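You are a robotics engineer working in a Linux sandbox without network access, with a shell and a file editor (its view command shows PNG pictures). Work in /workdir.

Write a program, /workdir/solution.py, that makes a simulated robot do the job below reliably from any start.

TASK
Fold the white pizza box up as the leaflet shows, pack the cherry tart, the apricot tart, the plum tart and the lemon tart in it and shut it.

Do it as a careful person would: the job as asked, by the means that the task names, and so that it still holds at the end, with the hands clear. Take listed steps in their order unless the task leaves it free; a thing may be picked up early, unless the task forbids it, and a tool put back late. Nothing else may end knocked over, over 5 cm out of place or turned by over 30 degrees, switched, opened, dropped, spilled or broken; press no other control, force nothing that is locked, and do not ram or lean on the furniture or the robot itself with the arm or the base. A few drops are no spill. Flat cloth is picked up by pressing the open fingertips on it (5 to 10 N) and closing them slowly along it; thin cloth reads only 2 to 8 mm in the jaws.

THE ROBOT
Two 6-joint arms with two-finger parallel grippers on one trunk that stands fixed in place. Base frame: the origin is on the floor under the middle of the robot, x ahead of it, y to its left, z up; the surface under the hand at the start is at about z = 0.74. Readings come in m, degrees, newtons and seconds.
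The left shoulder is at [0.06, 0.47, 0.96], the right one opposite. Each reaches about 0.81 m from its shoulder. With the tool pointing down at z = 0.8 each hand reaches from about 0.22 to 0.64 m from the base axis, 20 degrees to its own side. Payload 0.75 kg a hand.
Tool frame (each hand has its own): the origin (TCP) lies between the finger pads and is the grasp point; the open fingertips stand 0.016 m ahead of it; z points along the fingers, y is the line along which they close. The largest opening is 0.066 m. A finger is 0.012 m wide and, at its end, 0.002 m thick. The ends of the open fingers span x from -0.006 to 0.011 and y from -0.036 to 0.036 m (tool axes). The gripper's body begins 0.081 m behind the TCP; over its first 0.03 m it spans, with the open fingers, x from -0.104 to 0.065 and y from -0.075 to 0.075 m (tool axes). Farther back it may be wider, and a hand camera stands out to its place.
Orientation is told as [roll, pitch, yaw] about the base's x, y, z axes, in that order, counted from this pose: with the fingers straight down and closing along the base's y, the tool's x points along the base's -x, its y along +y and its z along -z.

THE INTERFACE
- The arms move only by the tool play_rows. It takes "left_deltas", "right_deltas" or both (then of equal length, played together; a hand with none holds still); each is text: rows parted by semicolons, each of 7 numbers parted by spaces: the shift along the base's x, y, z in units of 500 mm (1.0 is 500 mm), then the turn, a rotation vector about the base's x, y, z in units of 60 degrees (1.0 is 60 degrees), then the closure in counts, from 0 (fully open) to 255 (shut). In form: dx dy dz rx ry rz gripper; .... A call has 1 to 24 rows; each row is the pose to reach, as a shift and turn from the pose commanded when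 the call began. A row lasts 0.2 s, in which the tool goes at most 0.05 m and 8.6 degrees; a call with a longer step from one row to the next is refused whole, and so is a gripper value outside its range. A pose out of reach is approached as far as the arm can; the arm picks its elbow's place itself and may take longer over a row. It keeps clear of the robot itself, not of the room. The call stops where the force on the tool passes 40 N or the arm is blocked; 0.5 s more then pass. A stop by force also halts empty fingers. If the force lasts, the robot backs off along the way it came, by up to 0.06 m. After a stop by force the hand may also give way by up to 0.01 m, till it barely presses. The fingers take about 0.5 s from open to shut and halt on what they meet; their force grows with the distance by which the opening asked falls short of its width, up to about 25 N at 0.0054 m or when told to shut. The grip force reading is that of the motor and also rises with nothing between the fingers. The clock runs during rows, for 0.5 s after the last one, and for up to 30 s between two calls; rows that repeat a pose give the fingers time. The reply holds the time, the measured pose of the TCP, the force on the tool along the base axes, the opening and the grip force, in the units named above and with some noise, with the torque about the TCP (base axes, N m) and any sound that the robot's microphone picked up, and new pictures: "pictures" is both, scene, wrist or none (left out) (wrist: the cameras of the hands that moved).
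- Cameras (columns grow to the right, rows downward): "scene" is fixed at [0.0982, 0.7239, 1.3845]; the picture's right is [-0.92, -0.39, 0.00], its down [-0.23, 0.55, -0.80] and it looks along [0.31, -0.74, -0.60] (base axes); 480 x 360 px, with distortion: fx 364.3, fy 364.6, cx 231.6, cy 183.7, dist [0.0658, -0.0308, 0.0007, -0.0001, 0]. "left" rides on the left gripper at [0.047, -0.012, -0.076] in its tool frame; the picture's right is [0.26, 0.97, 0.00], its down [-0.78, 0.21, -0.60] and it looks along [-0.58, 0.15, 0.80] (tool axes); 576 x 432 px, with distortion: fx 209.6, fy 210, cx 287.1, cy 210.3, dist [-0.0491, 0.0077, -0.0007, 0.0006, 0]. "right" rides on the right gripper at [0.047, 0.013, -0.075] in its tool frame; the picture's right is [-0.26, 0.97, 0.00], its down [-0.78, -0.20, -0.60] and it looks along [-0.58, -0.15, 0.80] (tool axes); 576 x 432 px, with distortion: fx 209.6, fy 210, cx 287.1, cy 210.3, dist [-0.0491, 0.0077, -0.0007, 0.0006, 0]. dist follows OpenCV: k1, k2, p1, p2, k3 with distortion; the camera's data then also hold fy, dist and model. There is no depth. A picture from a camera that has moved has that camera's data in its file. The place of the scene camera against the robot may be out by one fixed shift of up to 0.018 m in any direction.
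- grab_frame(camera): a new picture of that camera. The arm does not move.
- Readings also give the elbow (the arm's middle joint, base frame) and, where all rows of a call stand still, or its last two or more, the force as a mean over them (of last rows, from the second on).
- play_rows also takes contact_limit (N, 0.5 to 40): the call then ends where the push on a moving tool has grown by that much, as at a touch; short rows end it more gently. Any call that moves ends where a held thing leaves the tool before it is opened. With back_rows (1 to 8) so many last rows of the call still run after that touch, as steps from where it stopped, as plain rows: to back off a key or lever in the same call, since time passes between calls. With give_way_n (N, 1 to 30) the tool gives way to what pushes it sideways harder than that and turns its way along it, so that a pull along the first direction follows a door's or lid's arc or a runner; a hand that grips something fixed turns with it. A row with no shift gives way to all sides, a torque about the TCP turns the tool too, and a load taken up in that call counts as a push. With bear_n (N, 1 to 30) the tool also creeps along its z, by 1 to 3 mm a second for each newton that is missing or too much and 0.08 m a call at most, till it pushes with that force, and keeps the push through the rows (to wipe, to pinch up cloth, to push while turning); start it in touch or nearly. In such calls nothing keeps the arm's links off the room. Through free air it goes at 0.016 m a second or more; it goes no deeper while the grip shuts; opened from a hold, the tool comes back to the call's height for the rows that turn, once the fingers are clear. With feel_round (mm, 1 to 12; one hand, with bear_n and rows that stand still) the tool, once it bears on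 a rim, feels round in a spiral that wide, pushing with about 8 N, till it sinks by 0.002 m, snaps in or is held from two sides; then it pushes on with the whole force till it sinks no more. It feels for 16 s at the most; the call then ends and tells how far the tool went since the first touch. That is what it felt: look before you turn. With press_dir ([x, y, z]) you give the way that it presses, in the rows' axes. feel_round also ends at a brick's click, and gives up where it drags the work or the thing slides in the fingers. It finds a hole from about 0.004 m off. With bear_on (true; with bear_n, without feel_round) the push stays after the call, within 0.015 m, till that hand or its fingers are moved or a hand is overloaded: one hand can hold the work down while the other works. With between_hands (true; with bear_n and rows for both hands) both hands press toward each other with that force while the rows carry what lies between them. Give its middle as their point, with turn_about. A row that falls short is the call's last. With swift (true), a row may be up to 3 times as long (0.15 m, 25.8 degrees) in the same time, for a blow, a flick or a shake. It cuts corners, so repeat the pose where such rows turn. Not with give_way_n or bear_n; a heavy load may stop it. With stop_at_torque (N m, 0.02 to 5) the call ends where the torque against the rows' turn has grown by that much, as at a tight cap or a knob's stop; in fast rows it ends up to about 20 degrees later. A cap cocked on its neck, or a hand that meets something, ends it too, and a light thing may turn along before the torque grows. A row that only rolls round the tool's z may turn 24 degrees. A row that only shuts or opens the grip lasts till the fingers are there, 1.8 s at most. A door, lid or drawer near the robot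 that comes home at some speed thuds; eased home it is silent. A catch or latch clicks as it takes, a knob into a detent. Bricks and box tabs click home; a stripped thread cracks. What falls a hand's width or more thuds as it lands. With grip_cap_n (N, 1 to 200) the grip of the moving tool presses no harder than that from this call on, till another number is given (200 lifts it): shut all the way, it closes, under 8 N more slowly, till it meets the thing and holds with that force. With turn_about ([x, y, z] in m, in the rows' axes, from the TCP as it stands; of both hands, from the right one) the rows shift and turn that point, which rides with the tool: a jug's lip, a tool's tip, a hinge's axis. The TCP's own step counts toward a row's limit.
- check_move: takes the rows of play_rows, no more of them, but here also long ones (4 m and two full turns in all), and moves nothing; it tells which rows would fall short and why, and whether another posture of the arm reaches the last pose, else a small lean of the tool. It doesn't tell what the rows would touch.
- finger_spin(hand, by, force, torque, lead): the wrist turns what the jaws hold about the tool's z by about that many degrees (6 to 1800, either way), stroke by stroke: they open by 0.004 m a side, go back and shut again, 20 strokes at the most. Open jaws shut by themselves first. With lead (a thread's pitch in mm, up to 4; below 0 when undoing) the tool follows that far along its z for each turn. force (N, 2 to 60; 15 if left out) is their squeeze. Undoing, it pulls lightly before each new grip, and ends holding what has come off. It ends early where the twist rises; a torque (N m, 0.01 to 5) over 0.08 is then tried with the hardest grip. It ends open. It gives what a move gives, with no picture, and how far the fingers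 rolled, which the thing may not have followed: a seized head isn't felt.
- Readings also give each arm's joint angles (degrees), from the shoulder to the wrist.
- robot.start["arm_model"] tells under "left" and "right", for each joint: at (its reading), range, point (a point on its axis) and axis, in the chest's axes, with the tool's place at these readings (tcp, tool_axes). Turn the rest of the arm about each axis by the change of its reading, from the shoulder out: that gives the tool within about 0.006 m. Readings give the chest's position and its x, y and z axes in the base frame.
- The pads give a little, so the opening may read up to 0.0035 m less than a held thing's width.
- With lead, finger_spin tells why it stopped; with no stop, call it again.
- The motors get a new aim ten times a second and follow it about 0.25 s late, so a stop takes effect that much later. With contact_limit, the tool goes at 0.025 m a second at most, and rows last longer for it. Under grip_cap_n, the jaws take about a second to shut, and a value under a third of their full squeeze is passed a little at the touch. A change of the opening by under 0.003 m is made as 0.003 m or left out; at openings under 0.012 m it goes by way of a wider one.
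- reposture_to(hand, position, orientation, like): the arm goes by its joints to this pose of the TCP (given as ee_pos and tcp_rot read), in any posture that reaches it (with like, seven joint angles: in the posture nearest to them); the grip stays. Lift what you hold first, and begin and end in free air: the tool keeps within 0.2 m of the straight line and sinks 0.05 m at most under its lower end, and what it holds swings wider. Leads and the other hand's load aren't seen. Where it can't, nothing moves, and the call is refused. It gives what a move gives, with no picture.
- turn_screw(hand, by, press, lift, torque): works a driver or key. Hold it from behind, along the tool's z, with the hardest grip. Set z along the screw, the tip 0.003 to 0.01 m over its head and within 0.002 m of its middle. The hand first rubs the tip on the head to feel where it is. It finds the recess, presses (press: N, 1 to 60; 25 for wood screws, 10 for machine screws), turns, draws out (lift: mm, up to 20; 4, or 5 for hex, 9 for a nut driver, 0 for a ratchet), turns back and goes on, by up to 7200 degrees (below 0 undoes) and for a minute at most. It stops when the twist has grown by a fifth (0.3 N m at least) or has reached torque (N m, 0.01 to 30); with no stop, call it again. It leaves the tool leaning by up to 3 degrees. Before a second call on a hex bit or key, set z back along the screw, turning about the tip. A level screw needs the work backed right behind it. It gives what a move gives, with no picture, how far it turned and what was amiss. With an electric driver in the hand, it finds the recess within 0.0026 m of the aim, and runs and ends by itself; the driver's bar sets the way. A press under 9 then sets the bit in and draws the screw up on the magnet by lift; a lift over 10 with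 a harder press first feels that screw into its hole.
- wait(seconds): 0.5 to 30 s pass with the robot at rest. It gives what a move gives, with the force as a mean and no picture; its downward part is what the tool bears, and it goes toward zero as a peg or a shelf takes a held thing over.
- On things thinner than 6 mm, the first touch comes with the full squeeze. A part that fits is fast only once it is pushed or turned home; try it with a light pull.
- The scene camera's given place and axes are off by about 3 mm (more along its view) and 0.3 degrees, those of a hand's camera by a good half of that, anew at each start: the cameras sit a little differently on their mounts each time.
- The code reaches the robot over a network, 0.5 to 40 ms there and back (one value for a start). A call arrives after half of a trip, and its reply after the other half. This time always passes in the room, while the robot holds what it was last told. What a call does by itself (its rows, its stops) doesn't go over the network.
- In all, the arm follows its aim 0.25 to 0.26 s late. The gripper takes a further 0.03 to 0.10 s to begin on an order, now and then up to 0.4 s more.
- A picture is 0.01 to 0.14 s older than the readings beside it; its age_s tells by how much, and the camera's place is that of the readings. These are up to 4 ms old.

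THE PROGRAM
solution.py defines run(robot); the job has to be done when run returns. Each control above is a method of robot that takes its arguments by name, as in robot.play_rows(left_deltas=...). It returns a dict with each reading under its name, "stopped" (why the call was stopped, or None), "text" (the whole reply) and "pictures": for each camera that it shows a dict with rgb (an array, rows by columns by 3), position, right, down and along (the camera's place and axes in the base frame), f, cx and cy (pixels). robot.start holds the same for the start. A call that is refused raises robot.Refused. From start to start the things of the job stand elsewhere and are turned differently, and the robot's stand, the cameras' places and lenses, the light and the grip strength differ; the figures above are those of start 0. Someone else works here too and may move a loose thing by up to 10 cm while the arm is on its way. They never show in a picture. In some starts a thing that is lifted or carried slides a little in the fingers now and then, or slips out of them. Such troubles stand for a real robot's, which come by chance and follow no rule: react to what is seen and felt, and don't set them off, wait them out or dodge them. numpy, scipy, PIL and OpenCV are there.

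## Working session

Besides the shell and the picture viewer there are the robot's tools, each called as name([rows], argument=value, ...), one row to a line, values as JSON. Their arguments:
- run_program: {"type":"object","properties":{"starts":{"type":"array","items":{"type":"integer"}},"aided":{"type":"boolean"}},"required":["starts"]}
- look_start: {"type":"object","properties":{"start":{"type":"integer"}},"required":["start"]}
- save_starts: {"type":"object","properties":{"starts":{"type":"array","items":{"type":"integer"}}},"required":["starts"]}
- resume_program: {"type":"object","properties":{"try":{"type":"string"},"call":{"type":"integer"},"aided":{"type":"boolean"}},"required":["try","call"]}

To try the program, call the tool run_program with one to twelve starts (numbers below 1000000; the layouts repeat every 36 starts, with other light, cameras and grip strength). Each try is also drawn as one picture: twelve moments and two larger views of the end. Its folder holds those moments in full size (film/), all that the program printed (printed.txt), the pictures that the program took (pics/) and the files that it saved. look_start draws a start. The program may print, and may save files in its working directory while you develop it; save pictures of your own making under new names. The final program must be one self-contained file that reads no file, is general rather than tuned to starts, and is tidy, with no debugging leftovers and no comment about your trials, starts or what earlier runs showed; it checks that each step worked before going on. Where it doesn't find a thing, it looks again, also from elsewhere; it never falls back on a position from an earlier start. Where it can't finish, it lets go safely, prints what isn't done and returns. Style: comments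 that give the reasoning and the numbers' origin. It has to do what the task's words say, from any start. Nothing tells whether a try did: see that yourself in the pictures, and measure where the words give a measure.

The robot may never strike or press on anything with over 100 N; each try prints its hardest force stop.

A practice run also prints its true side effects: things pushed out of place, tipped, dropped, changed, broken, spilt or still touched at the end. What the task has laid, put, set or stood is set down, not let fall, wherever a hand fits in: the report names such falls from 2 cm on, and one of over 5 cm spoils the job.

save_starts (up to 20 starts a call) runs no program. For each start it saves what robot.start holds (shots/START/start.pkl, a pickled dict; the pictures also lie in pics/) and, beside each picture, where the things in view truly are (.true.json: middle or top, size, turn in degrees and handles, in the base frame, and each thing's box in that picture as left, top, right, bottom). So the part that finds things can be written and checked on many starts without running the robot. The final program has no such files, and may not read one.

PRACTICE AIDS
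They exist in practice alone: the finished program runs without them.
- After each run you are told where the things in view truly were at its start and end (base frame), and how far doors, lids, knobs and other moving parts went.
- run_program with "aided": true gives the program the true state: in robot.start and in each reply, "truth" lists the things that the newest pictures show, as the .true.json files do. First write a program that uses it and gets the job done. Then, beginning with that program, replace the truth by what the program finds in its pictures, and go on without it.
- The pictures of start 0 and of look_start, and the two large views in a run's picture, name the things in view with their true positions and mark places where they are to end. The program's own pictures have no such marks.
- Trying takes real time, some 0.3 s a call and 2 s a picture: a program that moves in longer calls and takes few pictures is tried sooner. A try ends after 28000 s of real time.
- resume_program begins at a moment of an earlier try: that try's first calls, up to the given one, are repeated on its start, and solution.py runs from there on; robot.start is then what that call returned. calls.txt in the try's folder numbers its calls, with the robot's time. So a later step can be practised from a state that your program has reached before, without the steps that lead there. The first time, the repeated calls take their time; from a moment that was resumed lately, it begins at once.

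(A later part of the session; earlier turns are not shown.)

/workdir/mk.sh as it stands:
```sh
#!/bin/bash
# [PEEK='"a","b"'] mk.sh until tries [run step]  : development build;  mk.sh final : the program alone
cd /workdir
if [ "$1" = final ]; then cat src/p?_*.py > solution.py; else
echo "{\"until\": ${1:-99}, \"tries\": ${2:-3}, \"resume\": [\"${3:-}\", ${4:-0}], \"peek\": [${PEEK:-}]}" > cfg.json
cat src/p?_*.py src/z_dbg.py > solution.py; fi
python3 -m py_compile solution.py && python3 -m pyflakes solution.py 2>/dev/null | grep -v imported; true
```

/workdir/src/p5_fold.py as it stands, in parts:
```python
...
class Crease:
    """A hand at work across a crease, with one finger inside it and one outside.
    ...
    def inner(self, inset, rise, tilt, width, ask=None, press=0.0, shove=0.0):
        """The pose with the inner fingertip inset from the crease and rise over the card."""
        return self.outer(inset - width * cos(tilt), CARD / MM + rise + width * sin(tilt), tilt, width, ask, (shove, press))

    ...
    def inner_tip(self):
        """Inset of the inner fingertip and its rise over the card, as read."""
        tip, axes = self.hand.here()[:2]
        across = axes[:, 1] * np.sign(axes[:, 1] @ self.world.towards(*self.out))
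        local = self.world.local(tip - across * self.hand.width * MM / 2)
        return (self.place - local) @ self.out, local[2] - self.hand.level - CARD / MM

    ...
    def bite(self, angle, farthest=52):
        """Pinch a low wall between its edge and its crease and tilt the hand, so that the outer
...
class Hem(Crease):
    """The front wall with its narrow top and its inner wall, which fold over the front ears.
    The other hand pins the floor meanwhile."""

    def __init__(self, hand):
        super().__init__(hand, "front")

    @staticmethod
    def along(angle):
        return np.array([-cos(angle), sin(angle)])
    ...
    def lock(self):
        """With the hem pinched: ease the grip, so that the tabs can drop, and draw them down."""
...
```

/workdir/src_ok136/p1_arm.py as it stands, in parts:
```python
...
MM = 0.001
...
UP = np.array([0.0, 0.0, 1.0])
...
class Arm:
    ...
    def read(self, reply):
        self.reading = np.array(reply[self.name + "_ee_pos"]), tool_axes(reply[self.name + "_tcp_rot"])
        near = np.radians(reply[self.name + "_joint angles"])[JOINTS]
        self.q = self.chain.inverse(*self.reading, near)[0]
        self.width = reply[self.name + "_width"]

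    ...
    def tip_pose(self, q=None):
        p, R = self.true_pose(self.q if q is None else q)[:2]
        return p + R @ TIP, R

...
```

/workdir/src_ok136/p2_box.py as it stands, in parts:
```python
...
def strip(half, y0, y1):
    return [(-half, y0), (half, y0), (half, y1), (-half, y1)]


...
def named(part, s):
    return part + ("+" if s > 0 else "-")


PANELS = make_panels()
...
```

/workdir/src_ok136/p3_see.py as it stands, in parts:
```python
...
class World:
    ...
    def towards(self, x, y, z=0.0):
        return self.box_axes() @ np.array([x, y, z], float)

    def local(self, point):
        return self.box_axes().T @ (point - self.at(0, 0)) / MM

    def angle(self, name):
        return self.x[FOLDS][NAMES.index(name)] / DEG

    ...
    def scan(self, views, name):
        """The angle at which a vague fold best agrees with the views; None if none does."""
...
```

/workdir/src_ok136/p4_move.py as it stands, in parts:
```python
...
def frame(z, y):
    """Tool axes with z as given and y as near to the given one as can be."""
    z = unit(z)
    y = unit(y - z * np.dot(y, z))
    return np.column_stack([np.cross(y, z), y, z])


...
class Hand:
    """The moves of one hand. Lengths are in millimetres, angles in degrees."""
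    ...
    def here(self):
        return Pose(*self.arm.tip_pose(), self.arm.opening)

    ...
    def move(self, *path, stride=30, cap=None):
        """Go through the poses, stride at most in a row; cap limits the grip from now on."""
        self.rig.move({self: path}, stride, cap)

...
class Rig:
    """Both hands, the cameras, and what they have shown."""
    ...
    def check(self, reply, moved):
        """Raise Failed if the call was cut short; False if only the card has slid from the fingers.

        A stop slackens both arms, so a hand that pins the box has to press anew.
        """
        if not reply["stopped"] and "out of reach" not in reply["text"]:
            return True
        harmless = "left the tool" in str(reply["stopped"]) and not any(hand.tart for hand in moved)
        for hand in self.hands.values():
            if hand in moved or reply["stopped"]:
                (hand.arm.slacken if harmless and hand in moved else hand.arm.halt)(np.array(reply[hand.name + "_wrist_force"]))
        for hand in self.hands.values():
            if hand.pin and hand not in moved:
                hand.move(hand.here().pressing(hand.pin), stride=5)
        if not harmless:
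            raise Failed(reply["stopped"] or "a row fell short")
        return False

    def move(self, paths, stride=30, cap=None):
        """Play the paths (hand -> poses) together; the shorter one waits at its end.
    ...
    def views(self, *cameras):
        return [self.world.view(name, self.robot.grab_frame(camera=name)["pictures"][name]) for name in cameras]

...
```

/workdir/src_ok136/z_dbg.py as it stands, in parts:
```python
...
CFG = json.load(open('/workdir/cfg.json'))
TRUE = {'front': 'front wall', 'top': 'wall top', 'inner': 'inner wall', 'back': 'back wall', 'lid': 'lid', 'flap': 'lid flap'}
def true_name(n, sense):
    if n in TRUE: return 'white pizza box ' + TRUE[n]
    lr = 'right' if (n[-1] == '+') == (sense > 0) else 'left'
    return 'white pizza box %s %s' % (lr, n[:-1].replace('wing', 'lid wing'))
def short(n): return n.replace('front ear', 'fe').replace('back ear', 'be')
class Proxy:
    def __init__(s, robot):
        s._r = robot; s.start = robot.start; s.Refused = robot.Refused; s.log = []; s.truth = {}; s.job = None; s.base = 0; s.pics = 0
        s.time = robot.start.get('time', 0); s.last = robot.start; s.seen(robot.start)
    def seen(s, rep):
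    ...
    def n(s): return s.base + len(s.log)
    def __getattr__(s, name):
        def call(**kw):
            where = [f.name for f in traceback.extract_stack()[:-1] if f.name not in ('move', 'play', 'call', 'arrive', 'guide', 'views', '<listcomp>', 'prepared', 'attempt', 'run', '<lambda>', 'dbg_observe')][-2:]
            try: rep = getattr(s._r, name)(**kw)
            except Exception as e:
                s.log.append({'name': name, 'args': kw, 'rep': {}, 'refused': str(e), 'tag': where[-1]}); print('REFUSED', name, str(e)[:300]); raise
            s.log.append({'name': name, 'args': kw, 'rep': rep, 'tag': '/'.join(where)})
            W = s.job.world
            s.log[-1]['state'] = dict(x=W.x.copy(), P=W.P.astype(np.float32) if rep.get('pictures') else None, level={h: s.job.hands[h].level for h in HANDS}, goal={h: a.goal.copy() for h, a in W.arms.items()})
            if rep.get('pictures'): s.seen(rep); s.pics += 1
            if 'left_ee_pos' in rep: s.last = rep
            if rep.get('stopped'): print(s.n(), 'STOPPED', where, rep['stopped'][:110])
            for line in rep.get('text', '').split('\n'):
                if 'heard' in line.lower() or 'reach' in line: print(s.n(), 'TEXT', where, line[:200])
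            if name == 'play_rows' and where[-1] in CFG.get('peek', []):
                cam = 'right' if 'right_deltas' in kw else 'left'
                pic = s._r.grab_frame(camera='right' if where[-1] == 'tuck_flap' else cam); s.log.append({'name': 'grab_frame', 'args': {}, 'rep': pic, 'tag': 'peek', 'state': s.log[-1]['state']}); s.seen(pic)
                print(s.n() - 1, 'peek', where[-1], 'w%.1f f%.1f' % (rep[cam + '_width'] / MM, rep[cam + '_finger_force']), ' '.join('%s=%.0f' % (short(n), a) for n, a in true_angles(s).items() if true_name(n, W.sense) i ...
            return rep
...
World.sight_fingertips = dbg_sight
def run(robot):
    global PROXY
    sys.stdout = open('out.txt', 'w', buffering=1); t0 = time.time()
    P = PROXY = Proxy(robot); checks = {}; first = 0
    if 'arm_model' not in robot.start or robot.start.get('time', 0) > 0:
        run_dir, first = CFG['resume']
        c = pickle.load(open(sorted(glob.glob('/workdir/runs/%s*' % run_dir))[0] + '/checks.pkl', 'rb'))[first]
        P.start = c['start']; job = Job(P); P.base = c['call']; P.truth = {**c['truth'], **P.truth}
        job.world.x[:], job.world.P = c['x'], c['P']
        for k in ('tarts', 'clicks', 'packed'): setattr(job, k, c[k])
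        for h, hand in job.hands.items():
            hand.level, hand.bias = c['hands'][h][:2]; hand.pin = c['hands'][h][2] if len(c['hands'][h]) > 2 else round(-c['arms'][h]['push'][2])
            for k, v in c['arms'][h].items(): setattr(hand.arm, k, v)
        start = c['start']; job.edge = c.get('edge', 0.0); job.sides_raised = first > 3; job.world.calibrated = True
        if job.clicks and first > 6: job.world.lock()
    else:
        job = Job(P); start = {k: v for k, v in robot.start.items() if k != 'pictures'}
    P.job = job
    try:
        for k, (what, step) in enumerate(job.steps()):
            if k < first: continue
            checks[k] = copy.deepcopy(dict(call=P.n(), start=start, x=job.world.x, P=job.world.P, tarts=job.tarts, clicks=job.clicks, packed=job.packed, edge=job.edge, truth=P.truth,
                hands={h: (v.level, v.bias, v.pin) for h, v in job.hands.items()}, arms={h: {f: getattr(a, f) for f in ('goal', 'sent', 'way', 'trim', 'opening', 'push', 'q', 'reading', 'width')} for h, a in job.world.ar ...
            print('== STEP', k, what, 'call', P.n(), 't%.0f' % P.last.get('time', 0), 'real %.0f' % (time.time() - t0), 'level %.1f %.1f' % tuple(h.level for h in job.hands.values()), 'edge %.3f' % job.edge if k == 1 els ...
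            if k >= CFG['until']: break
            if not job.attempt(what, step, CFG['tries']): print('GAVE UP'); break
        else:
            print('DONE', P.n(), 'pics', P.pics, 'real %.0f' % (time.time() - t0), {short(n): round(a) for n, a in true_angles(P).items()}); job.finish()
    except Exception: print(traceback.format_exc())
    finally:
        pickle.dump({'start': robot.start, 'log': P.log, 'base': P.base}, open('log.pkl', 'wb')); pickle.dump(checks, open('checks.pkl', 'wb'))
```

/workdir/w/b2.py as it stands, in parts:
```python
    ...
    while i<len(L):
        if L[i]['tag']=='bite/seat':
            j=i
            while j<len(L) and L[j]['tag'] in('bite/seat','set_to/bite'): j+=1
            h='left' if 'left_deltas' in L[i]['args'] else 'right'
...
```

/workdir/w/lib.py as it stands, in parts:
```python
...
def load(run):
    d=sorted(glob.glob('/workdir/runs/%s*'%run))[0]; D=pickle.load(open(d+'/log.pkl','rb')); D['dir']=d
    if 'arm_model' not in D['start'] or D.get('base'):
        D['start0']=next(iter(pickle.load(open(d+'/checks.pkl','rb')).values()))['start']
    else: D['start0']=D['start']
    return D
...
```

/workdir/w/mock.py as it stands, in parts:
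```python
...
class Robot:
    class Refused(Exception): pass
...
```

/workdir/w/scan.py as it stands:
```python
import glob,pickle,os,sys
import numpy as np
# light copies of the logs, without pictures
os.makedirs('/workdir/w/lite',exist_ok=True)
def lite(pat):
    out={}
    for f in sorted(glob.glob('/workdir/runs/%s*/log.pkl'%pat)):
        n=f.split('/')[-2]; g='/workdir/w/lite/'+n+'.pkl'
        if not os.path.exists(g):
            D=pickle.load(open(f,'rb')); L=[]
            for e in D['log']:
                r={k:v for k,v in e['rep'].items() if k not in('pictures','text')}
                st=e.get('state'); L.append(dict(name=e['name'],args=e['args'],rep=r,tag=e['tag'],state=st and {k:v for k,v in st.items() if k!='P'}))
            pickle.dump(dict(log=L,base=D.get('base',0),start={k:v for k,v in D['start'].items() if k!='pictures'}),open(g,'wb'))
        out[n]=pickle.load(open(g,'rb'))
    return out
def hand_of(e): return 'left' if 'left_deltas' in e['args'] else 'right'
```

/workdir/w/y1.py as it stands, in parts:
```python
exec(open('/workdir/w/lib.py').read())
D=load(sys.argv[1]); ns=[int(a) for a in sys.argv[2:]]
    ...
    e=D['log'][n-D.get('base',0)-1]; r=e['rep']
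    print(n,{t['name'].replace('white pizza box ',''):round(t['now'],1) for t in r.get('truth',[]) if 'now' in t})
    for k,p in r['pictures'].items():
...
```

```bash
cd /workdir && cat > w/y3.py <<'E'
exec(open('/workdir/w/lib.py').read()); exec(open('/workdir/w/scan.py').read())
rows=[]
for pat in ('117','129','132','133','136','137','140'):
  for run,D in lite(pat).items():
    L=D['log']; 
    if D['base'] or 'arm_model' not in D['start']: continue
    W=World(D['start']); i=0
    def truth_near(k,step):
        while 0<=k<len(L):
            if L[k]['name']=='grab_frame' and L[k]['rep'].get('truth'): return {t['name'].replace('white pizza box','').strip():t for t in L[k]['rep']['truth']}
            k+=step
        return {}
    while i<len(L):
        if L[i]['tag']=='bite/seat':
            j=i
            while j<len(L) and L[j]['tag'] in('bite/seat','set_to/bite'): j+=1
            h=hand_of(L[i]); W.x[:]=L[i]['state']['x']
            a,b=truth_near(i,-1),truth_near(j,1)
            W.arms[h].read(L[i]['rep']); loc=W.local(W.arms[h].tip_pose()[0])
            name='inner' if loc[1]<-150 else 'flap' if loc[1]>320 else named('wing' if loc[1]>200 else 'side',np.sign(loc[0]))
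            tn={'inner':'inner wall','flap':'lid flap'}.get(name) or ('right' if (name[-1]=='+')==(W.sense>0) else 'left')+' '+name[:-1].replace('wing','lid wing')
            _,pt,ax,_=PANELS[name]; out=np.cross(UP,ax); seq=[]
            for e in L[i+1:j]:
                r=e['rep']
                if not r: continue
                W.arms[h].read(r); p,R=W.arms[h].tip_pose(); ac=R[:,1]*np.sign(R[:,1]@W.towards(*out)); l=W.local(p-ac*r[h+'_width']/2)
                seq.append(((pt/MM-l)@out,l[2]-L[i+2]['state']['level'][h]-2.8,r[h+'_width']/MM,r[h+'_finger_force'],np.degrees(np.arcsin(R[:,2]@W.towards(*out))),r[h+'_wrist_force'][2]))
            rows.append(dict(run=run,n=i+1,name=name,bel=W.angle(name),a0=a.get(tn,{}).get('now',np.nan),a1=b.get(tn,{}).get('now',np.nan),z=b.get('',{}).get('centre',[0,0,0])[2],seq=np.array(seq),stop=any(e['rep'].get('stopped') for e in L[i:j])))
            i=j
        i+=1
pickle.dump(rows,open('/workdir/w/y3.pkl','wb'))
print(len(rows))
import collections
for lo,hi in ((-5,3),(3,12),(12,20),(20,31)):
    R=[r for r in rows if lo<=r['a0']<hi]; print(lo,hi,len(R),collections.Counter(r['name'] for r in R))
def show(r):
    s=r['seq']; print(r['run'][-8:],r['n'],r['name'],'%.0f/%.0f->%.0f'%(r['bel'],r['a0'],r['a1']),'w',' '.join('%.1f'%v for v in s[1:8,2]),'| f %.0f'%(s[1,3] if len(s)>1 else 0),'| z',' '.join('%.1f'%v for v in s[1:10,1]),'| in',' '.join('%.0f'%v for v in s[1:10,0]),'STOP'*r['stop'],'HUNG'*(r['z']>0.75))
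for r in rows:
    if 3<=r['a0']<16 or r['z']>0.75: show(r)
E
python3 w/y3.py
```

```text
1057
-5 3 553 Counter({'wing+': 102, 'side+': 97, 'wing-': 97, 'side-': 92, 'flap': 84, 'inner': 81})
3 12 93 Counter({'wing+': 35, 'side+': 27, 'side-': 14, 'wing-': 13, 'flap': 4})
12 20 25 Counter({'side+': 13, 'wing+': 11, 'side-': 1})
20 31 384 Counter({'wing-': 85, 'side-': 84, 'flap': 81, 'side+': 71, 'wing+': 63})
_start19 100 side+ 4/4->26 w 46.2 46.2 45.9 45.9 45.5 44.8 44.0 | f 2 | z -0.1 -0.5 -0.4 0.1 0.7 1.1 1.6 3.6 37.7 | in 0 0 0 3 3 3 3 5 4  
_start19 378 wing+ 8/7->30 w 38.5 38.1 37.7 37.4 37.4 37.0 36.6 | f 2 | z 0.0 -0.5 -0.6 -0.5 -0.1 0.1 0.3 4.0 34.3 | in 1 1 1 6 6 6 5 6 2  
_start24 180 side- 6/5->26 w 46.7 46.7 46.0 45.6 45.5 44.9 44.2 | f 1 | z 0.1 -0.4 -0.4 -0.2 0.2 0.9 1.9 3.0 41.7 | in 0 0 0 0 1 3 4 7 5  
_start24 406 wing+ 10/11->30 w 38.2 38.0 37.6 37.2 37.0 36.9 36.0 | f 1 | z -1.1 -1.0 -1.0 -0.6 -0.1 0.3 2.1 3.6 32.9 | in 2 2 2 8 9 8 7 11 4  
_start24 531 wing- 6/7->30 w 38.2 38.5 37.1 37.0 36.9 36.9 35.7 | f 1 | z 0.2 0.0 -0.0 0.2 0.6 0.5 1.7 3.8 37.7 | in -3 -3 -3 1 3 5 5 5 2  
_start28 74 side+ 6/5->25 w 46.2 46.2 45.8 45.1 44.9 43.7 43.7 | f 0 | z 0.1 -0.5 -0.5 0.3 0.3 1.7 2.1 5.5 42.5 | in -1 -1 -1 3 4 3 4 4 4  
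_start28 418 wing+ 12/12->32 w 38.0 38.0 37.8 37.4 37.0 36.5 36.3 | f 1 | z -0.2 -0.3 -0.5 -0.0 -0.1 0.4 0.7 3.0 34.3 | in 1 1 2 2 3 3 2 4 3  
_start30 118 side+ 5/5->23 w 46.4 46.0 44.6 44.6 44.6 44.6 44.5 | f 0 | z -0.2 -0.5 -0.6 0.0 0.4 0.5 0.7 3.6 42.8 | in -0 -0 -1 5 5 6 6 6 4  
_start30 391 wing+ 5/4->26 w 39.5 39.5 39.0 38.6 38.4 37.2 36.9 | f 2 | z -0.5 -0.6 -0.6 -0.5 -0.2 0.2 1.2 4.8 33.8 | in 1 1 1 4 5 4 3 4 3  
_start31 342 wing+ 4/4->26 w 39.0 38.8 38.4 37.8 37.4 37.0 36.3 | f 1 | z -0.2 -0.5 -0.5 -0.2 -0.1 0.5 1.6 2.4 35.1 | in 1 1 1 5 5 5 5 8 5  
_start32 378 wing+ 9/10->32 w 38.0 38.0 37.5 37.3 36.8 36.3 36.3 | f 2 | z 0.3 -0.1 -0.1 -0.0 0.4 0.9 1.3 6.3 38.4 | in 2 2 2 6 6 6 6 6 2  
_start33 394 wing+ 11/10->32 w 39.9 39.6 39.4 38.9 36.7 36.4 35.5 | f 5 | z -0.4 -0.6 -0.7 -0.4 -0.1 0.3 1.8 4.7 33.2 | in 2 2 2 3 3 4 4 8 5  
tart1024 171 side- 3/3->25 w 46.2 46.2 45.9 45.6 45.6 44.6 44.3 | f 2 | z -0.4 -0.5 -0.6 -0.3 0.2 0.8 1.4 3.0 38.9 | in -0 -0 0 3 5 5 6 9 3  
tart1024 422 wing+ 15/14->34 w 37.8 37.8 37.5 37.2 36.0 35.7 34.4 | f 2 | z -0.1 -0.3 -0.5 -0.3 0.3 0.5 2.0 2.4 37.3 | in 1 1 1 2 2 2 2 3 2  
_start49 122 side+ 6/6->26 w 46.7 46.7 46.4 44.8 44.8 43.7 43.3 | f 2 | z -0.3 -0.8 -1.0 -0.2 -0.1 1.0 1.0 2.1 41.7 | in 1 1 1 5 6 5 4 7 2  
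_start49 197 side- 6/5->28 w 46.7 46.7 46.0 45.6 45.2 44.8 44.1 | f 1 | z -0.0 -0.7 -0.7 -0.4 0.1 0.3 1.2 1.7 39.9 | in -0 -0 -0 0 1 1 2 5 2  
_start49 213 side- 27/28->69 w 42.2 42.6 31.9 28.9 26.2 11.0 2.7 | f 1 | z -0.1 -0.5 -0.6 -0.6 -0.4 0.1 -0.4 | in 1 1 -2 -2 -1 -1 -2  HUNG
_start51 102 side+ 5/5->25 w 46.6 46.6 45.6 44.9 44.9 44.5 43.9 | f 0 | z -0.3 -0.7 -0.5 0.1 0.6 0.8 0.8 2.2 39.0 | in 0 0 -1 2 3 3 3 5 5  
_start51 191 side- 4/5->26 w 46.2 46.2 45.9 45.6 45.6 45.9 45.6 | f 1 | z 0.2 -0.1 -0.1 -0.0 0.4 0.1 0.7 1.8 40.8 | in -1 -1 -1 -1 -0 1 2 3 3  
_start51 393 wing+ 10/10->30 w 38.4 38.4 37.7 37.4 37.1 36.7 36.7 | f 0 | z 0.5 -0.0 -0.0 -0.2 0.1 0.7 0.9 3.6 36.2 | in 1 1 1 2 2 2 1 3 3  
_start57 431 wing- 3/3->4 w 40.3 40.3 40.0 42.5 | f 5 | z -0.0 -0.2 -0.3 0.3 | in 0 0 0 2 STOP 
_start57 445 wing- 4/4->26 w 38.5 38.5 38.5 37.7 37.4 37.4 37.4 | f 2 | z 0.2 -0.0 0.0 0.2 0.6 0.7 0.5 0.8 32.7 | in 0 1 1 0 0 1 2 7 6  
_start59 249 side+ 4/4->22 w 46.2 46.2 45.8 45.6 45.4 44.8 44.4 | f 2 | z -0.2 -0.5 -0.5 0.2 0.5 1.2 0.8 3.2 36.5 | in 1 1 1 3 3 3 5 8 6  
_start59 338 side- 5/5->26 w 46.6 45.8 46.0 45.8 45.6 45.8 45.4 | f 1 | z 0.1 -0.2 -0.3 0.0 0.3 -0.1 0.0 1.0 39.2 | in -1 -1 -1 -1 -0 1 2 5 3  
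_start59 578 wing+ 6/6->27 w 39.2 39.2 38.8 38.4 38.0 37.2 37.0 | f 3 | z -0.5 -0.9 -0.9 -0.6 -0.3 0.3 0.6 3.6 31.4 | in 1 1 1 5 5 5 5 8 4  
_start59 747 wing- 4/4->5 w 41.6 41.6 41.4 50.8 | f 7 | z 0.1 -0.1 -0.0 0.4 | in 2 2 2 9 STOP 
_start59 761 wing- 6/5->27 w 39.0 38.8 38.6 38.0 37.2 37.2 37.2 | f 2 | z 0.3 -0.1 -0.0 -0.1 0.4 0.7 0.7 1.1 35.3 | in 1 0 0 3 3 4 4 6 4  
_start60 101 side+ 7/6->25 w 46.8 46.9 46.1 45.6 45.1 44.1 43.7 | f 0 | z 0.0 -0.4 -0.4 -0.2 0.6 1.2 2.0 4.4 35.5 | in 1 0 0 2 2 2 2 3 5  
_start60 407 wing+ 7/6->29 w 38.4 38.2 37.8 37.2 37.1 37.0 36.3 | f 1 | z -0.3 -0.5 -0.5 0.3 0.6 0.8 2.4 2.0 34.1 | in 3 2 2 6 7 7 7 9 5  
_start62 191 side- 8/8->29 w 46.6 46.4 46.0 45.5 45.3 44.7 44.0 | f 0 | z 0.1 -0.4 -0.4 -0.1 0.1 1.0 1.5 2.7 41.4 | in 1 1 1 3 4 4 5 9 5  
_start62 403 wing+ 5/4->26 w 39.4 39.4 38.9 38.5 38.3 37.2 37.0 | f 3 | z -0.1 -0.6 -0.7 -0.4 -0.1 0.5 1.3 3.9 32.3 | in 1 1 1 6 6 5 5 7 4  
_start63 94 side+ 13/13->34 w 45.9 45.6 45.6 43.7 43.4 42.5 41.8 | f 1 | z -0.5 -0.5 -0.6 -0.2 -0.0 1.0 1.1 3.2 39.2 | in 1 1 1 1 2 1 2 7 5  
_start63 168 side- 6/5->27 w 48.7 48.7 48.4 47.7 45.0 44.3 44.0 | f 5 | z 0.1 -0.1 -0.1 0.3 0.6 1.3 2.0 1.4 39.5 | in 1 2 2 1 2 2 3 5 3  
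_start63 416 wing+ 7/7->28 w 37.8 37.2 36.6 36.6 36.6 36.6 36.3 | f 0 | z -0.9 -1.3 -1.2 -0.9 -0.5 -0.4 0.6 1.7 37.8 | in 1 1 1 7 7 7 6 9 3  
_start65 454 wing- 4/4->26 w 39.7 39.7 39.4 39.0 37.6 37.3 37.3 | f 3 | z -0.0 -0.5 -0.4 -0.3 -0.0 0.3 0.3 2.4 36.2 | in 0 0 0 0 -1 -0 0 4 6  
_start66 417 wing+ 14/13->34 w 38.7 38.7 38.5 38.0 37.4 36.1 34.8 | f 4 | z -0.1 -0.4 -0.3 -0.2 0.1 0.4 2.6 2.8 34.1 | in 1 1 1 1 1 -0 -1 1 4  
_start69 88 side+ 5/5->23 w 47.4 47.3 47.2 45.6 45.3 44.7 44.1 | f 6 | z 0.1 0.0 0.1 0.0 0.3 1.1 1.6 1.9 40.2 | in 1 1 1 4 5 5 5 8 5  
_start69 177 side- 6/5->26 w 46.4 46.4 45.7 45.2 45.1 44.3 43.9 | f 0 | z -0.2 -0.6 -0.7 -0.1 0.1 0.9 1.9 3.2 39.8 | in -0 0 -0 6 7 7 8 11 5  
_start69 433 wing+ 4/4->26 w 39.3 39.3 39.0 38.6 37.2 37.0 35.8 | f 4 | z 0.1 -0.1 -0.1 -0.1 0.2 0.8 2.8 3.7 34.9 | in 1 1 1 1 1 1 -0 4 3  
_start70 102 side+ 6/5->24 w 46.2 46.2 45.9 45.1 45.1 44.3 44.0 | f 3 | z 0.2 -0.3 -0.5 -0.3 -0.1 0.7 1.0 3.6 40.7 | in 1 1 1 5 5 5 4 6 4  
_start70 428 wing+ 13/12->32 w 38.1 38.1 37.8 37.3 37.0 36.5 36.5 | f 0 | z -0.2 -0.6 -0.5 -0.0 0.2 0.4 1.0 3.8 36.3 | in 1 1 1 1 2 2 1 2 2  
_start70 498 wing- 3/3->28 w 39.4 39.4 38.9 38.3 37.3 37.0 35.9 | f 2 | z 0.2 -0.2 -0.1 0.0 0.4 0.3 1.4 1.5 37.1 | in 1 1 1 0 -0 0 1 1 6  
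_start71 93 side+ 3/3->23 w 48.1 47.8 47.5 46.2 45.4 44.8 44.2 | f 5 | z -0.1 -0.1 -0.2 -0.3 0.1 0.9 1.9 2.3 39.3 | in 2 2 1 4 4 3 3 7 3  
_start71 367 wing+ 10/9->30 w 38.6 38.4 37.9 37.6 37.0 36.8 36.2 | f 1 | z -0.2 -0.1 -0.3 0.1 0.6 0.9 1.8 6.4 38.4 | in 1 1 1 4 4 4 5 4 3  
_start74 86 side+ 6/5->25 w 46.0 45.6 45.2 44.9 44.9 44.5 44.1 | f 0 | z 0.1 -0.4 -0.4 0.4 0.8 1.3 1.9 5.3 40.7 | in -0 -1 -1 3 4 4 4 4 4  
_start74 370 wing+ 4/3->24 w 39.8 39.8 39.4 39.0 37.4 37.1 37.1 | f 4 | z -0.2 -0.1 -0.2 0.4 0.9 0.9 0.9 5.4 34.0 | in 1 1 1 4 4 4 4 7 4  
_start77 361 wing+ 9/9->30 w 39.0 39.0 39.0 38.5 37.2 36.9 35.6 | f 4 | z 0.1 0.1 0.0 0.4 0.8 1.3 3.0 2.9 29.5 | in 1 1 1 2 1 1 1 6 7  
_start78 73 side+ 11/10->29 w 46.0 46.0 45.5 45.2 44.7 43.7 43.4 | f 1 | z -1.3 -1.8 -1.8 -1.3 -0.8 0.0 0.2 2.5 35.4 | in -0 -0 -0 0 1 1 2 6 5  
_start78 402 wing+ 11/11->33 w 38.5 38.0 38.0 37.7 36.9 36.4 34.8 | f 0 | z -0.2 -0.5 -0.4 -0.2 0.5 0.9 2.5 5.3 35.8 | in -0 -0 -0 3 3 3 2 6 3  
_start78 543 flap 4/4->27 w 38.7 38.7 38.5 38.0 37.7 37.2 35.9 | f 4 | z -0.0 -0.2 -0.2 0.1 0.2 0.4 1.1 1.2 34.5 | in 0 0 0 1 1 1 2 5 3  
_start79 183 side- 3/3->24 w 46.0 46.0 45.6 45.5 45.4 44.4 44.3 | f 2 | z 0.2 -0.3 -0.4 0.1 0.5 1.5 2.2 2.0 40.2 | in 0 0 0 1 1 1 2 5 6  
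_start79 466 wing- 5/6->27 w 38.5 38.6 37.4 37.2 37.0 37.0 36.4 | f 0 | z -0.7 -0.9 -1.0 -0.5 -0.3 -0.2 0.8 2.1 34.1 | in -1 -0 -1 5 6 7 8 10 4  
_start80 473 flap 2/3->26 w 40.3 40.2 40.0 39.7 39.0 37.0 37.0 | f 7 | z 0.1 -0.1 -0.0 0.2 0.5 0.8 0.6 2.7 35.8 | in 1 1 1 1 1 -0 0 5 4  
_start81 518 wing+ 13/12->33 w 38.9 38.6 38.6 38.1 37.0 36.4 35.0 | f 3 | z -0.6 -0.9 -1.0 -0.9 -0.3 0.4 1.2 4.5 36.1 | in 2 2 2 3 3 3 3 4 4  
_start82 330 wing+ 7/6->29 w 38.6 38.6 38.0 37.7 37.1 36.8 36.0 | f 1 | z 0.0 -0.4 -0.5 -0.4 -0.2 0.3 2.2 2.6 36.8 | in -0 -0 -1 3 3 2 2 4 3  
_start83 388 wing+ 11/11->32 w 38.1 38.1 37.8 37.1 36.8 36.5 36.3 | f 1 | z -0.0 -0.8 -0.8 -0.1 -0.3 0.3 0.1 4.7 35.2 | in 1 0 1 3 3 3 4 7 5  
_start84 109 side+ 3/3->24 w 46.5 46.3 46.0 45.1 45.1 44.5 44.2 | f 3 | z -0.3 -0.8 -1.0 -0.0 0.2 0.9 0.8 6.5 36.6 | in 1 1 1 5 6 6 6 7 3  
_start84 185 side- 6/6->27 w 46.5 46.5 45.9 45.6 45.3 44.4 44.0 | f 0 | z 0.0 -0.7 -0.6 -0.4 0.2 0.6 1.2 2.0 41.3 | in -1 -1 -1 -1 0 1 2 3 2  
_start84 426 wing+ 6/4->26 w 38.3 38.4 36.7 36.4 36.4 36.4 36.0 | f 0 | z -1.3 -2.8 -2.9 -2.7 -2.1 -2.0 -0.6 1.7 38.0 | in -0 1 -0 6 6 6 6 8 3  
_start85 122 side+ 3/3->24 w 46.5 46.5 46.2 45.1 45.1 44.8 44.4 | f 1 | z 0.0 -0.9 -1.0 -0.3 -0.2 0.5 0.6 3.7 39.2 | in 2 2 2 5 5 5 6 7 3  
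_start86 112 side+ 12/13->30 w 47.0 47.0 46.8 46.3 43.9 42.7 42.2 | f 5 | z 0.0 0.3 0.2 0.9 1.2 1.8 2.6 5.7 42.8 | in 1 2 1 1 1 0 0 2 0  
_start86 423 wing+ 11/10->31 w 38.4 38.4 37.9 37.4 37.0 36.5 36.0 | f 1 | z 0.1 -0.2 -0.1 0.5 0.8 1.2 2.3 4.6 36.6 | in 0 0 0 4 4 3 3 5 3  
_start87 131 side+ 7/7->27 w 46.7 46.5 46.3 45.2 45.0 43.8 43.7 | f 3 | z -0.3 -0.3 -0.4 0.3 0.7 1.7 1.0 2.4 44.0 | in -0 -0 -0 3 3 3 3 5 4  
_start88 510 flap 8/9->31 w 39.0 39.0 39.0 38.5 37.2 36.7 35.5 | f 5 | z 0.2 -0.1 -0.0 -0.1 0.4 0.3 1.3 1.0 34.5 | in -1 -1 -1 -1 -1 -1 -1 1 3  
_start89 141 side+ 12/13->33 w 45.9 45.9 45.5 44.3 43.7 42.5 41.2 | f 0 | z -0.3 -0.9 -1.0 -0.6 -0.3 0.4 1.0 3.6 40.7 | in 1 1 1 1 1 1 2 5 6  
_start89 438 wing+ 7/6->28 w 38.5 38.5 38.2 37.6 37.1 36.9 36.9 | f 2 | z -1.0 -1.1 -1.1 -0.8 -1.0 -0.3 0.2 1.3 35.1 | in 1 1 0 6 5 5 5 7 4  
start101 376 wing+ 8/6->29 w 38.6 38.6 38.4 37.8 37.6 36.9 36.3 | f 2 | z 0.1 -0.3 -0.4 -0.4 -0.1 0.3 1.5 4.2 32.9 | in -0 0 0 4 4 4 3 6 6  
start101 462 wing- 3/3->26 w 39.1 39.1 38.8 38.4 38.0 37.2 36.1 | f 2 | z 0.2 -0.2 -0.2 0.2 0.3 1.0 1.6 2.3 35.4 | in -1 -1 -1 2 3 3 3 6 2  
_start91 96 side+ 5/5->25 w 47.9 47.7 47.5 45.4 45.2 43.7 43.7 | f 4 | z 0.2 0.1 0.1 0.3 0.5 1.9 2.3 3.1 38.1 | in 2 2 2 5 5 5 6 9 5  
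_start91 184 side- 6/5->26 w 46.4 46.4 46.1 45.7 45.4 44.5 43.7 | f 1 | z 0.1 -0.3 -0.3 -0.3 0.2 1.0 1.9 4.2 41.1 | in 1 1 1 5 6 7 8 9 6  
_start91 408 wing+ 7/6->28 w 39.2 39.2 38.9 38.2 37.3 36.9 36.2 | f 3 | z -0.4 -0.9 -0.9 -0.5 -0.4 0.1 1.7 4.4 34.6 | in 1 1 1 6 6 6 5 7 3  
_start92 426 wing+ 14/13->33 w 38.5 38.2 38.0 37.5 37.0 36.5 36.2 | f 1 | z 0.3 -0.2 -0.2 -0.3 0.1 0.4 1.5 3.7 34.6 | in 1 1 1 2 2 2 1 3 3  
_start93 119 side+ 7/7->26 w 46.4 46.4 46.2 45.1 45.1 43.6 43.6 | f 0 | z 0.1 -0.2 -0.3 0.2 0.6 1.7 1.4 3.7 42.0 | in 2 2 2 6 7 6 8 11 5  
_start93 467 wing+ 5/4->25 w 38.3 38.3 37.8 37.4 37.2 37.2 37.0 | f 1 | z -0.8 -1.2 -1.2 -0.8 -0.5 -0.1 0.6 3.4 35.9 | in 2 2 2 8 8 8 7 8 3  
_start94 98 side+ 9/8->29 w 47.2 47.2 46.8 46.4 44.8 43.8 43.6 | f 4 | z -0.1 -0.4 -0.5 -0.0 0.0 0.9 0.8 3.5 36.1 | in 1 1 1 3 2 2 4 7 6  
_start98 133 side+ 8/8->25 w 46.4 46.4 46.0 45.2 44.8 44.1 43.7 | f 2 | z -0.1 -0.3 -0.4 0.1 0.2 1.0 1.5 2.5 38.8 | in 2 2 2 4 4 4 4 7 3  
_start98 458 wing+ 13/14->35 w 38.0 38.0 38.0 37.2 35.7 35.0 35.0 | f 2 | z 0.0 -0.3 -0.3 -0.0 0.0 0.4 1.1 3.6 35.2 | in 2 2 2 2 2 1 1 3 2  
_start99 480 wing- 2/3->26 w 41.6 41.2 41.0 40.6 37.2 37.1 37.4 | f 8 | z 0.2 -0.1 -0.0 0.3 0.4 0.6 0.3 2.7 36.7 | in 2 2 2 7 7 8 9 11 5  
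start102 453 wing+ 12/12->33 w 38.6 38.6 38.2 37.7 37.2 36.5 35.3 | f 4 | z -0.3 -0.7 -0.6 0.0 0.0 -0.0 1.3 3.9 35.4 | in 0 0 0 0 1 1 1 2 6  
start103 406 wing+ 16/15->35 w 38.9 38.9 38.5 38.2 36.7 35.3 34.2 | f 2 | z -0.7 -0.7 -0.8 -0.5 -0.1 0.3 1.6 3.2 34.5 | in 2 2 2 3 3 1 2 5 3  
start106 113 side+ 7/7->29 w 46.0 46.0 45.6 44.9 44.9 44.1 43.7 | f 1 | z -0.6 -0.8 -0.8 -0.6 -0.4 0.3 1.1 4.0 44.1 | in 1 2 2 7 8 7 5 5 4  
start106 387 wing+ 12/11->31 w 38.2 38.2 37.8 37.4 37.1 36.7 36.3 | f 1 | z -0.6 -0.8 -0.8 -0.7 -0.2 0.0 0.7 6.9 31.5 | in 1 1 1 3 3 3 3 3 4  
start108 99 side+ 5/5->23 w 46.4 46.4 45.8 45.1 45.1 44.8 44.2 | f 1 | z -0.3 -0.4 -0.4 0.3 0.8 1.3 1.9 4.0 40.5 | in 0 0 0 5 5 4 3 4 3  
start108 401 wing+ 5/4->24 w 38.7 38.7 38.1 37.4 37.4 37.1 37.1 | f 0 | z -0.7 -1.4 -1.4 -1.4 -1.0 -0.5 0.1 3.5 34.6 | in 1 1 1 8 8 7 6 9 2  
start110 95 side+ 8/8->26 w 46.2 46.2 45.3 45.1 44.9 43.7 43.7 | f 0 | z 0.1 -0.4 -0.4 0.1 0.3 1.2 1.3 5.3 38.9 | in -0 -0 -0 2 3 3 3 5 2  
start112 104 side+ 7/8->28 w 46.7 46.5 46.1 45.0 44.9 44.1 43.7 | f 0 | z -0.5 -1.1 -1.2 -0.5 -0.5 0.3 1.1 2.1 39.1 | in 2 1 1 5 6 5 5 9 4  
start112 454 wing+ 6/5->26 w 38.8 38.8 38.5 38.1 37.7 37.0 36.9 | f 2 | z -0.5 -0.3 -0.2 0.0 0.4 1.3 1.0 5.0 37.4 | in 0 0 0 6 6 5 5 8 2  
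start114 82 side+ 3/3->23 w 47.7 47.7 47.3 45.5 45.3 44.7 44.4 | f 3 | z -0.2 -0.2 -0.3 0.1 0.4 1.0 0.9 3.5 40.7 | in 1 1 1 5 5 5 5 6 4  
start116 144 side+ 7/7->28 w 46.5 46.2 46.0 45.1 45.1 43.9 43.7 | f 1 | z -0.1 -0.6 -0.6 -0.0 0.2 0.9 -0.3 3.5 40.9 | in 1 1 1 4 4 5 5 5 4  
start116 416 wing+ 4/3->4 w 39.1 39.1 | f 4 | z -0.4 -0.5 | in 0 -0 STOP 
start116 428 wing+ 5/4->25 w 39.8 39.8 39.3 38.9 35.9 35.9 35.7 | f 4 | z -0.7 -0.7 -0.8 -0.4 0.6 1.1 2.3 4.0 33.7 | in 1 1 0 2 2 3 2 5 5  
start116 526 wing- 8/9->30 w 38.2 38.4 37.3 37.0 36.8 36.8 35.7 | f 0 | z 0.1 -0.4 -0.3 -0.0 -0.1 0.1 0.9 3.4 36.5 | in 0 0 0 4 5 5 5 7 3  
start117 411 wing+ 4/3->25 w 38.0 38.0 37.3 37.3 37.3 37.0 37.0 | f 0 | z 0.4 -1.8 -1.9 -1.6 -1.2 -0.9 -0.8 3.4 35.2 | in 1 3 3 9 9 8 9 12 4  
start118 368 wing+ 15/14->35 w 37.7 37.7 36.6 36.3 35.9 35.5 34.4 | f 3 | z -0.3 -0.7 -0.6 -0.1 0.1 0.5 1.9 4.2 35.3 | in 1 0 0 1 1 1 0 1 4  
start119 118 side+ 4/3->24 w 46.2 46.2 45.9 45.6 45.3 44.6 44.3 | f 1 | z -0.1 -0.3 -0.3 -0.2 0.1 0.9 1.5 3.5 37.7 | in 0 0 0 3 3 3 3 7 6  
start119 207 side- 5/5->27 w 46.5 46.5 46.2 45.9 45.6 44.6 44.3 | f 2 | z 0.2 -0.6 -0.6 -0.2 0.2 1.1 1.8 1.5 40.0 | in -1 -1 -1 -0 0 0 1 3 -0  
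start120 110 side+ 7/7->29 w 46.4 46.4 46.0 45.2 45.0 43.5 43.3 | f 2 | z -0.6 -1.0 -1.1 -0.5 -0.5 0.8 0.3 2.6 41.1 | in 1 1 2 5 6 5 6 8 4  
start120 397 wing+ 7/6->28 w 38.4 38.2 37.8 37.2 37.0 36.9 36.9 | f 1 | z 0.2 -0.7 -0.8 -0.5 -0.0 0.2 -0.0 4.1 35.0 | in 1 0 0 6 6 6 4 7 3  
start122 219 side- 4/3->24 w 48.1 48.1 48.1 47.4 45.1 45.1 44.4 | f 6 | z -0.2 -0.3 -0.2 0.1 0.3 0.5 1.1 0.8 39.3 | in -0 -0 -0 0 2 3 3 5 2  
start122 581 wing+ 8/7->29 w 38.9 38.9 38.5 38.1 37.7 37.0 37.0 | f 2 | z -0.2 -0.4 -0.4 0.1 0.7 1.0 1.3 4.9 35.2 | in 2 2 2 6 6 6 6 8 4  
start122 696 wing- 2/4->26 w 38.9 38.9 38.5 37.0 37.0 37.0 36.3 | f 0 | z 0.1 -0.2 -0.1 0.1 0.5 0.6 0.9 0.9 36.2 | in -2 -2 -2 -3 -1 -1 -0 1 3  
start123 165 side- 9/8->29 w 46.4 46.3 45.9 45.5 45.2 44.3 44.0 | f 0 | z 0.2 -0.1 -0.1 0.1 0.4 1.2 2.1 2.7 40.1 | in 1 1 1 3 3 3 4 6 4  
start123 544 flap 6/8->29 w 39.5 39.5 39.3 38.8 37.3 36.9 36.0 | f 7 | z 0.2 -0.0 -0.0 0.4 0.6 0.6 1.1 2.3 36.1 | in 0 -0 0 0 -1 -1 -0 2 5  
start124 438 wing+ 11/11->33 w 38.8 38.6 38.5 37.9 37.0 36.3 34.2 | f 4 | z -0.2 -0.5 -0.4 -0.2 0.0 0.5 3.2 3.2 32.6 | in 1 0 0 2 3 2 1 5 6  
start125 381 wing+ 9/8->30 w 38.1 37.8 37.2 37.2 37.0 36.7 35.8 | f 1 | z -0.6 -0.8 -0.9 -0.3 -0.0 0.2 1.7 2.0 33.1 | in 1 1 1 5 5 5 3 7 6  
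start125 575 wing- 9/9->31 w 39.5 39.2 39.2 37.8 36.7 36.7 35.6 | f 5 | z 0.1 -0.3 -0.1 0.2 0.6 0.9 2.7 3.8 35.6 | in 1 2 2 10 11 12 11 15 4  HUNG
```

```bash
cd /workdir
python3 - <<'E'
import re
s=open('/workdir/src/z_dbg.py').read()
s=s.replace("""            try: rep = getattr(s._r, name)(**kw)
""","""            try:
                if s.replay:
                    old = s.replay.pop(0)
                    if old['name'] != name or old['args'] != kw: print(s.n() + 1, 'REPLAY DIFFERS', name, old['name'])
                    if 'refused' in old: raise s.Refused(old['refused'])
                    rep = old['rep']
                else: rep = getattr(s._r, name)(**kw)
""")
s=s.replace("s.base = 0; s.pics = 0\n","s.base = 0; s.pics = 0; s.replay = []\n")
s=s.replace("""        if job.clicks and first > 6: job.world.lock()
""","""        job.world.locked = bool(job.clicks and first > 6)
        if CFG.get('replay'):
            D = pickle.load(open(sorted(glob.glob('/workdir/runs/%s*' % run_dir))[0] + '/log.pkl', 'rb')); P.replay = D['log'][c['call'] - D['base']:CFG['replay'] - D['base']]
""")
s=s.replace("""def run(robot):
    global PROXY""","""class Over(BaseException): pass
_move = Rig.move
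def dbg_move(self, *a, **k):
    if CFG.get('hook') and PROXY.n() >= CFG['hook']:
        CFG['hook'] = 0; exec(open('/workdir/w/exp.py').read(), {**globals(), 'job': self}); raise Over
    return _move(self, *a, **k)
Rig.move = dbg_move
def run(robot):
    global PROXY""")
s=s.replace("    except Exception: print(traceback.format_exc())\n","    except Over: pass\n    except Exception: print(traceback.format_exc())\n")
open('/workdir/src/z_dbg.py','w').write(s)
m=open('/workdir/mk.sh').read()
m=m.replace('\\"peek\\": [${PEEK:-}]}','\\"peek\\": [${PEEK:-}], \\"replay\\": ${REPLAY:-0}, \\"hook\\": ${HOOK:-0}}')
open('/workdir/mk.sh','w').write(m)
E
cat > w/exp.py <<'E'
hand=job.hands['left']; world=job.world; c=Crease(hand,'wing-',260)
def peek(tag):
    r=job.robot.grab_frame(camera='left'); T={t['name'].replace('white pizza box','').strip():t for t in r['truth']}; l=PROXY.last
    p,R=hand.here()[:2]
    print(PROXY.n(),tag,'inner',np.array(c.inner_tip()),'tilt %.0f'%np.degrees(np.arcsin(R[:,2]@world.towards(*c.out))),'w %.1f f %.1f'%(hand.width,l['left_finger_force']),'F',np.array(l['left_wrist_force']),{k:(np.array(T[k]['centre'])*1000-[0,0,740]).round().tolist()+[T[k].get('now')] for k in ('','lid','left lid wing') if k in T})
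_m=Hand.move
def m(self,*a,**k):
    _m(self,*a,**k); peek('.')
Hand.move=m
c.dip=DIP=2.1
peek('start')
c.bite(world.angle('wing-'))
E
REPLAY=574 HOOK=574 ./mk.sh 99 10 140_start125 8; cat cfg.json
```

```text
{"until": 99, "tries": 10, "resume": ["140_start125", 8], "peek": [], "replay": 574, "hook": 574}
```

```bash
cd /workdir && cat > w/peek.py <<'E'
import inspect
world=job.world
c=next((f.frame.f_locals['self'] for f in inspect.stack() if isinstance(f.frame.f_locals.get('self'),Crease)),None)
hand=c.hand
def peek(tag):
    r=job.robot.grab_frame(camera=hand.name); T={t['name'].replace('white pizza box','').strip():t for t in r['truth']}; l=PROXY.last
    p,R=hand.here()[:2]; tn=true_name(c.name,world.sense).replace('white pizza box ','')
    print(PROXY.n(),tag,'inner',np.array(c.inner_tip()),'tilt %.0f'%np.degrees(np.arcsin(R[:,2]@world.towards(*c.out))),'w %.1f f %.1f'%(hand.width,l[hand.name+'_finger_force']),'F',np.array(l[hand.name+'_wrist_force']),{k:(np.array(T[k]['centre'])*1000-[0,0,740]).round().tolist()+[T[k].get('now')] for k in ('','lid',tn) if k in T})
def mv(*a,**k):
    hand.move(*a,**k); peek('.')
E
cat > w/exp.py <<'E'
g={**globals()}; exec(open('/workdir/w/peek.py').read(),g); c,hand,peek,mv=g['c'],g['hand'],g['peek'],g['mv']
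print(c.dip,c.press,c.shove)
peek('start')
mv(c.inner(4,15,15,50),c.inner(4,3,30,50),stride=10)
mv(c.inner(4,1,50,50),stride=10)
mv(*[c.inner(4,1,50,w) for w in (40,30,20,10,10)],stride=10)
mv(c.inner(4,3,25,10),stride=6)
mv(c.inner(4,6,0,10),stride=6)
mv(c.inner(4,4,0,10,press=6),stride=4)
mv(c.inner(4,2,0,10,press=12),stride=4)
mv(c.inner(4,0,0,10,press=16),stride=4)
mv(c.inner(4,12,0,10),stride=6)
mv(c.inner(4,40,0,10),stride=12)
E
REPLAY=574 HOOK=585 ./mk.sh 99 10 140_start125 8
```

```text
(no output)
```

resume_program(try="runs/140_start125", call=574, aided=true)

```text
start 125: the program ran to its end; ended at 1048 s after 32 calls; force stops 0; side effects: none; picture: runs/141_start125/film.png
truly, at the start (base frame, m): white pizza box middle [0.372, -0.104, 0.741], turned -12.0 degrees; cherry tart middle [0.541, 0.301, 0.751], turned 111.0 degrees; white pizza box inside top [0.372, -0.103, 0.743], turned -12.0 degrees; apricot tart middle [0.298, -0.385, 0.751], turned 17.0 degrees; plum tart middle [0.218, 0.31, 0.751], turned 177.0 degrees; lemon tart middle [0.55, -0.266, 0.751], turned 175.0 degrees; white pizza box left lid wing middle [0.319, 0.152, 0.741], turned to 0.0 degrees (shut 90.0, open 0.0); white pizza box left back ear middle [0.285, 0.037, 0.741], turned to 0.0 degrees (shut 90.0, open 0.0); white pizza box lid middle [0.422, 0.127, 0.741], turned to 0.0 degrees (shut 90.0, open 0.0); white pizza box back wall middle [0.397, 0.014, 0.741], turned to -0.0 degrees (shut 90.0, open 0.0); white pizza box lid flap middle [0.445, 0.235, 0.741], turned to 0.0 degrees (shut 90.0, open 0.0); white pizza box right lid wing middle [0.526, 0.107, 0.741], turned to 0.0 degrees (shut 90.0, open 0.0); white pizza box left side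 middle [0.259, -0.08, 0.741], turned to 0.0 degrees (shut 90.0, open 0.0); white pizza box right back ear middle [0.51, -0.011, 0.741], turned to 0.0 degrees (shut 90.0, open 0.0); white pizza box front wall middle [0.346, -0.223, 0.741], turned to -0.0 degrees (shut 90.0, open 0.0); white pizza box wall top middle [0.341, -0.249, 0.741], turned to -0.0 degrees (shut 90.0, open 0.0)
truly, at the end (base frame, m): white pizza box middle [0.438, -0.04, 0.742], turned -1.0 degrees; cherry tart middle [0.541, 0.396, 0.751], turned 120.0 degrees; white pizza box inside top [0.438, -0.038, 0.743], turned -1.0 degrees; apricot tart middle [0.374, -0.469, 0.751], turned -5.0 degrees; lemon tart middle [0.593, -0.318, 0.751], turned 167.0 degrees; white pizza box left lid wing middle [0.34, 0.202, 0.749], turned to 22.8 degrees (shut 90.0, open 0.0); white pizza box lid middle [0.444, 0.196, 0.741], turned to 0.0 degrees (shut 90.0, open 0.0); white pizza box lid flap middle [0.447, 0.307, 0.742], turned to 0.6 degrees (shut 90.0, open 0.0); white pizza box left back ear middle [0.375, 0.063, 0.766], turned to 73.3 degrees (shut 90.0, open 0.0); white pizza box back wall middle [0.441, 0.081, 0.742], turned to -0.0 degrees (shut 90.0, open 0.0); white pizza box right lid wing middle [0.532, 0.197, 0.76], turned to 86.7 degrees (shut 90.0, open 0.0); white pizza box right back ear middle [0.507, 0.059, 0.766], turned to 74.9 degrees (shut 90.0, open 0.0); white pizza box left side middle [0.346, -0.037, 0.766], turned to 88.9 degrees (shut 90.0, open 0.0); white pizza box right side middle [0.53, -0.042, 0.766], turned to 88.9 degrees (shut 90.0, open 0.0); white pizza box inner wall middle [0.436, -0.129, 0.767], turned to 95.3 degrees (shut 90.0, open 0.0); white pizza box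 wall top middle [0.436, -0.133, 0.79], turned to 83.8 degrees (shut 90.0, open 0.0)
truly, parts that move: white pizza box left lid wing turns from 90 (shut) to 0 (open) degrees: 0 at the start, -0.2 to 61.9 on the way, 22.8 at the end; white pizza box left back ear turns from 90 (shut) to 0 (open) degrees: 0 at the start, -8.5 to 142.8 on the way, 73.3 at the end; white pizza box lid turns from 90 (shut) to 0 (open) degrees: 0 at the start, -0.3 to 0.1 on the way, 0 at the end; white pizza box back wall turns from 90 (shut) to 0 (open) degrees: -0 at the start, -0.7 to 0.1 on the way, -0 at the end; white pizza box lid flap turns from 90 (shut) to 0 (open) degrees: 0 at the start, 0 to 0.6 on the way, 0.6 at the end; white pizza box right lid wing turns from 90 (shut) to 0 (open) degrees: 0 at the start, 0 to 157.1 on the way, 86.7 at the end; white pizza box left side turns from 90 (shut) to 0 (open) degrees: 0 at the start, 0 to 141 on the way, 88.9 at the end; white pizza box right back ear turns from 90 (shut) to 0 (open) degrees: 0 at the start, -8.2 to 146.2 on the way, 74.9 at the end
```

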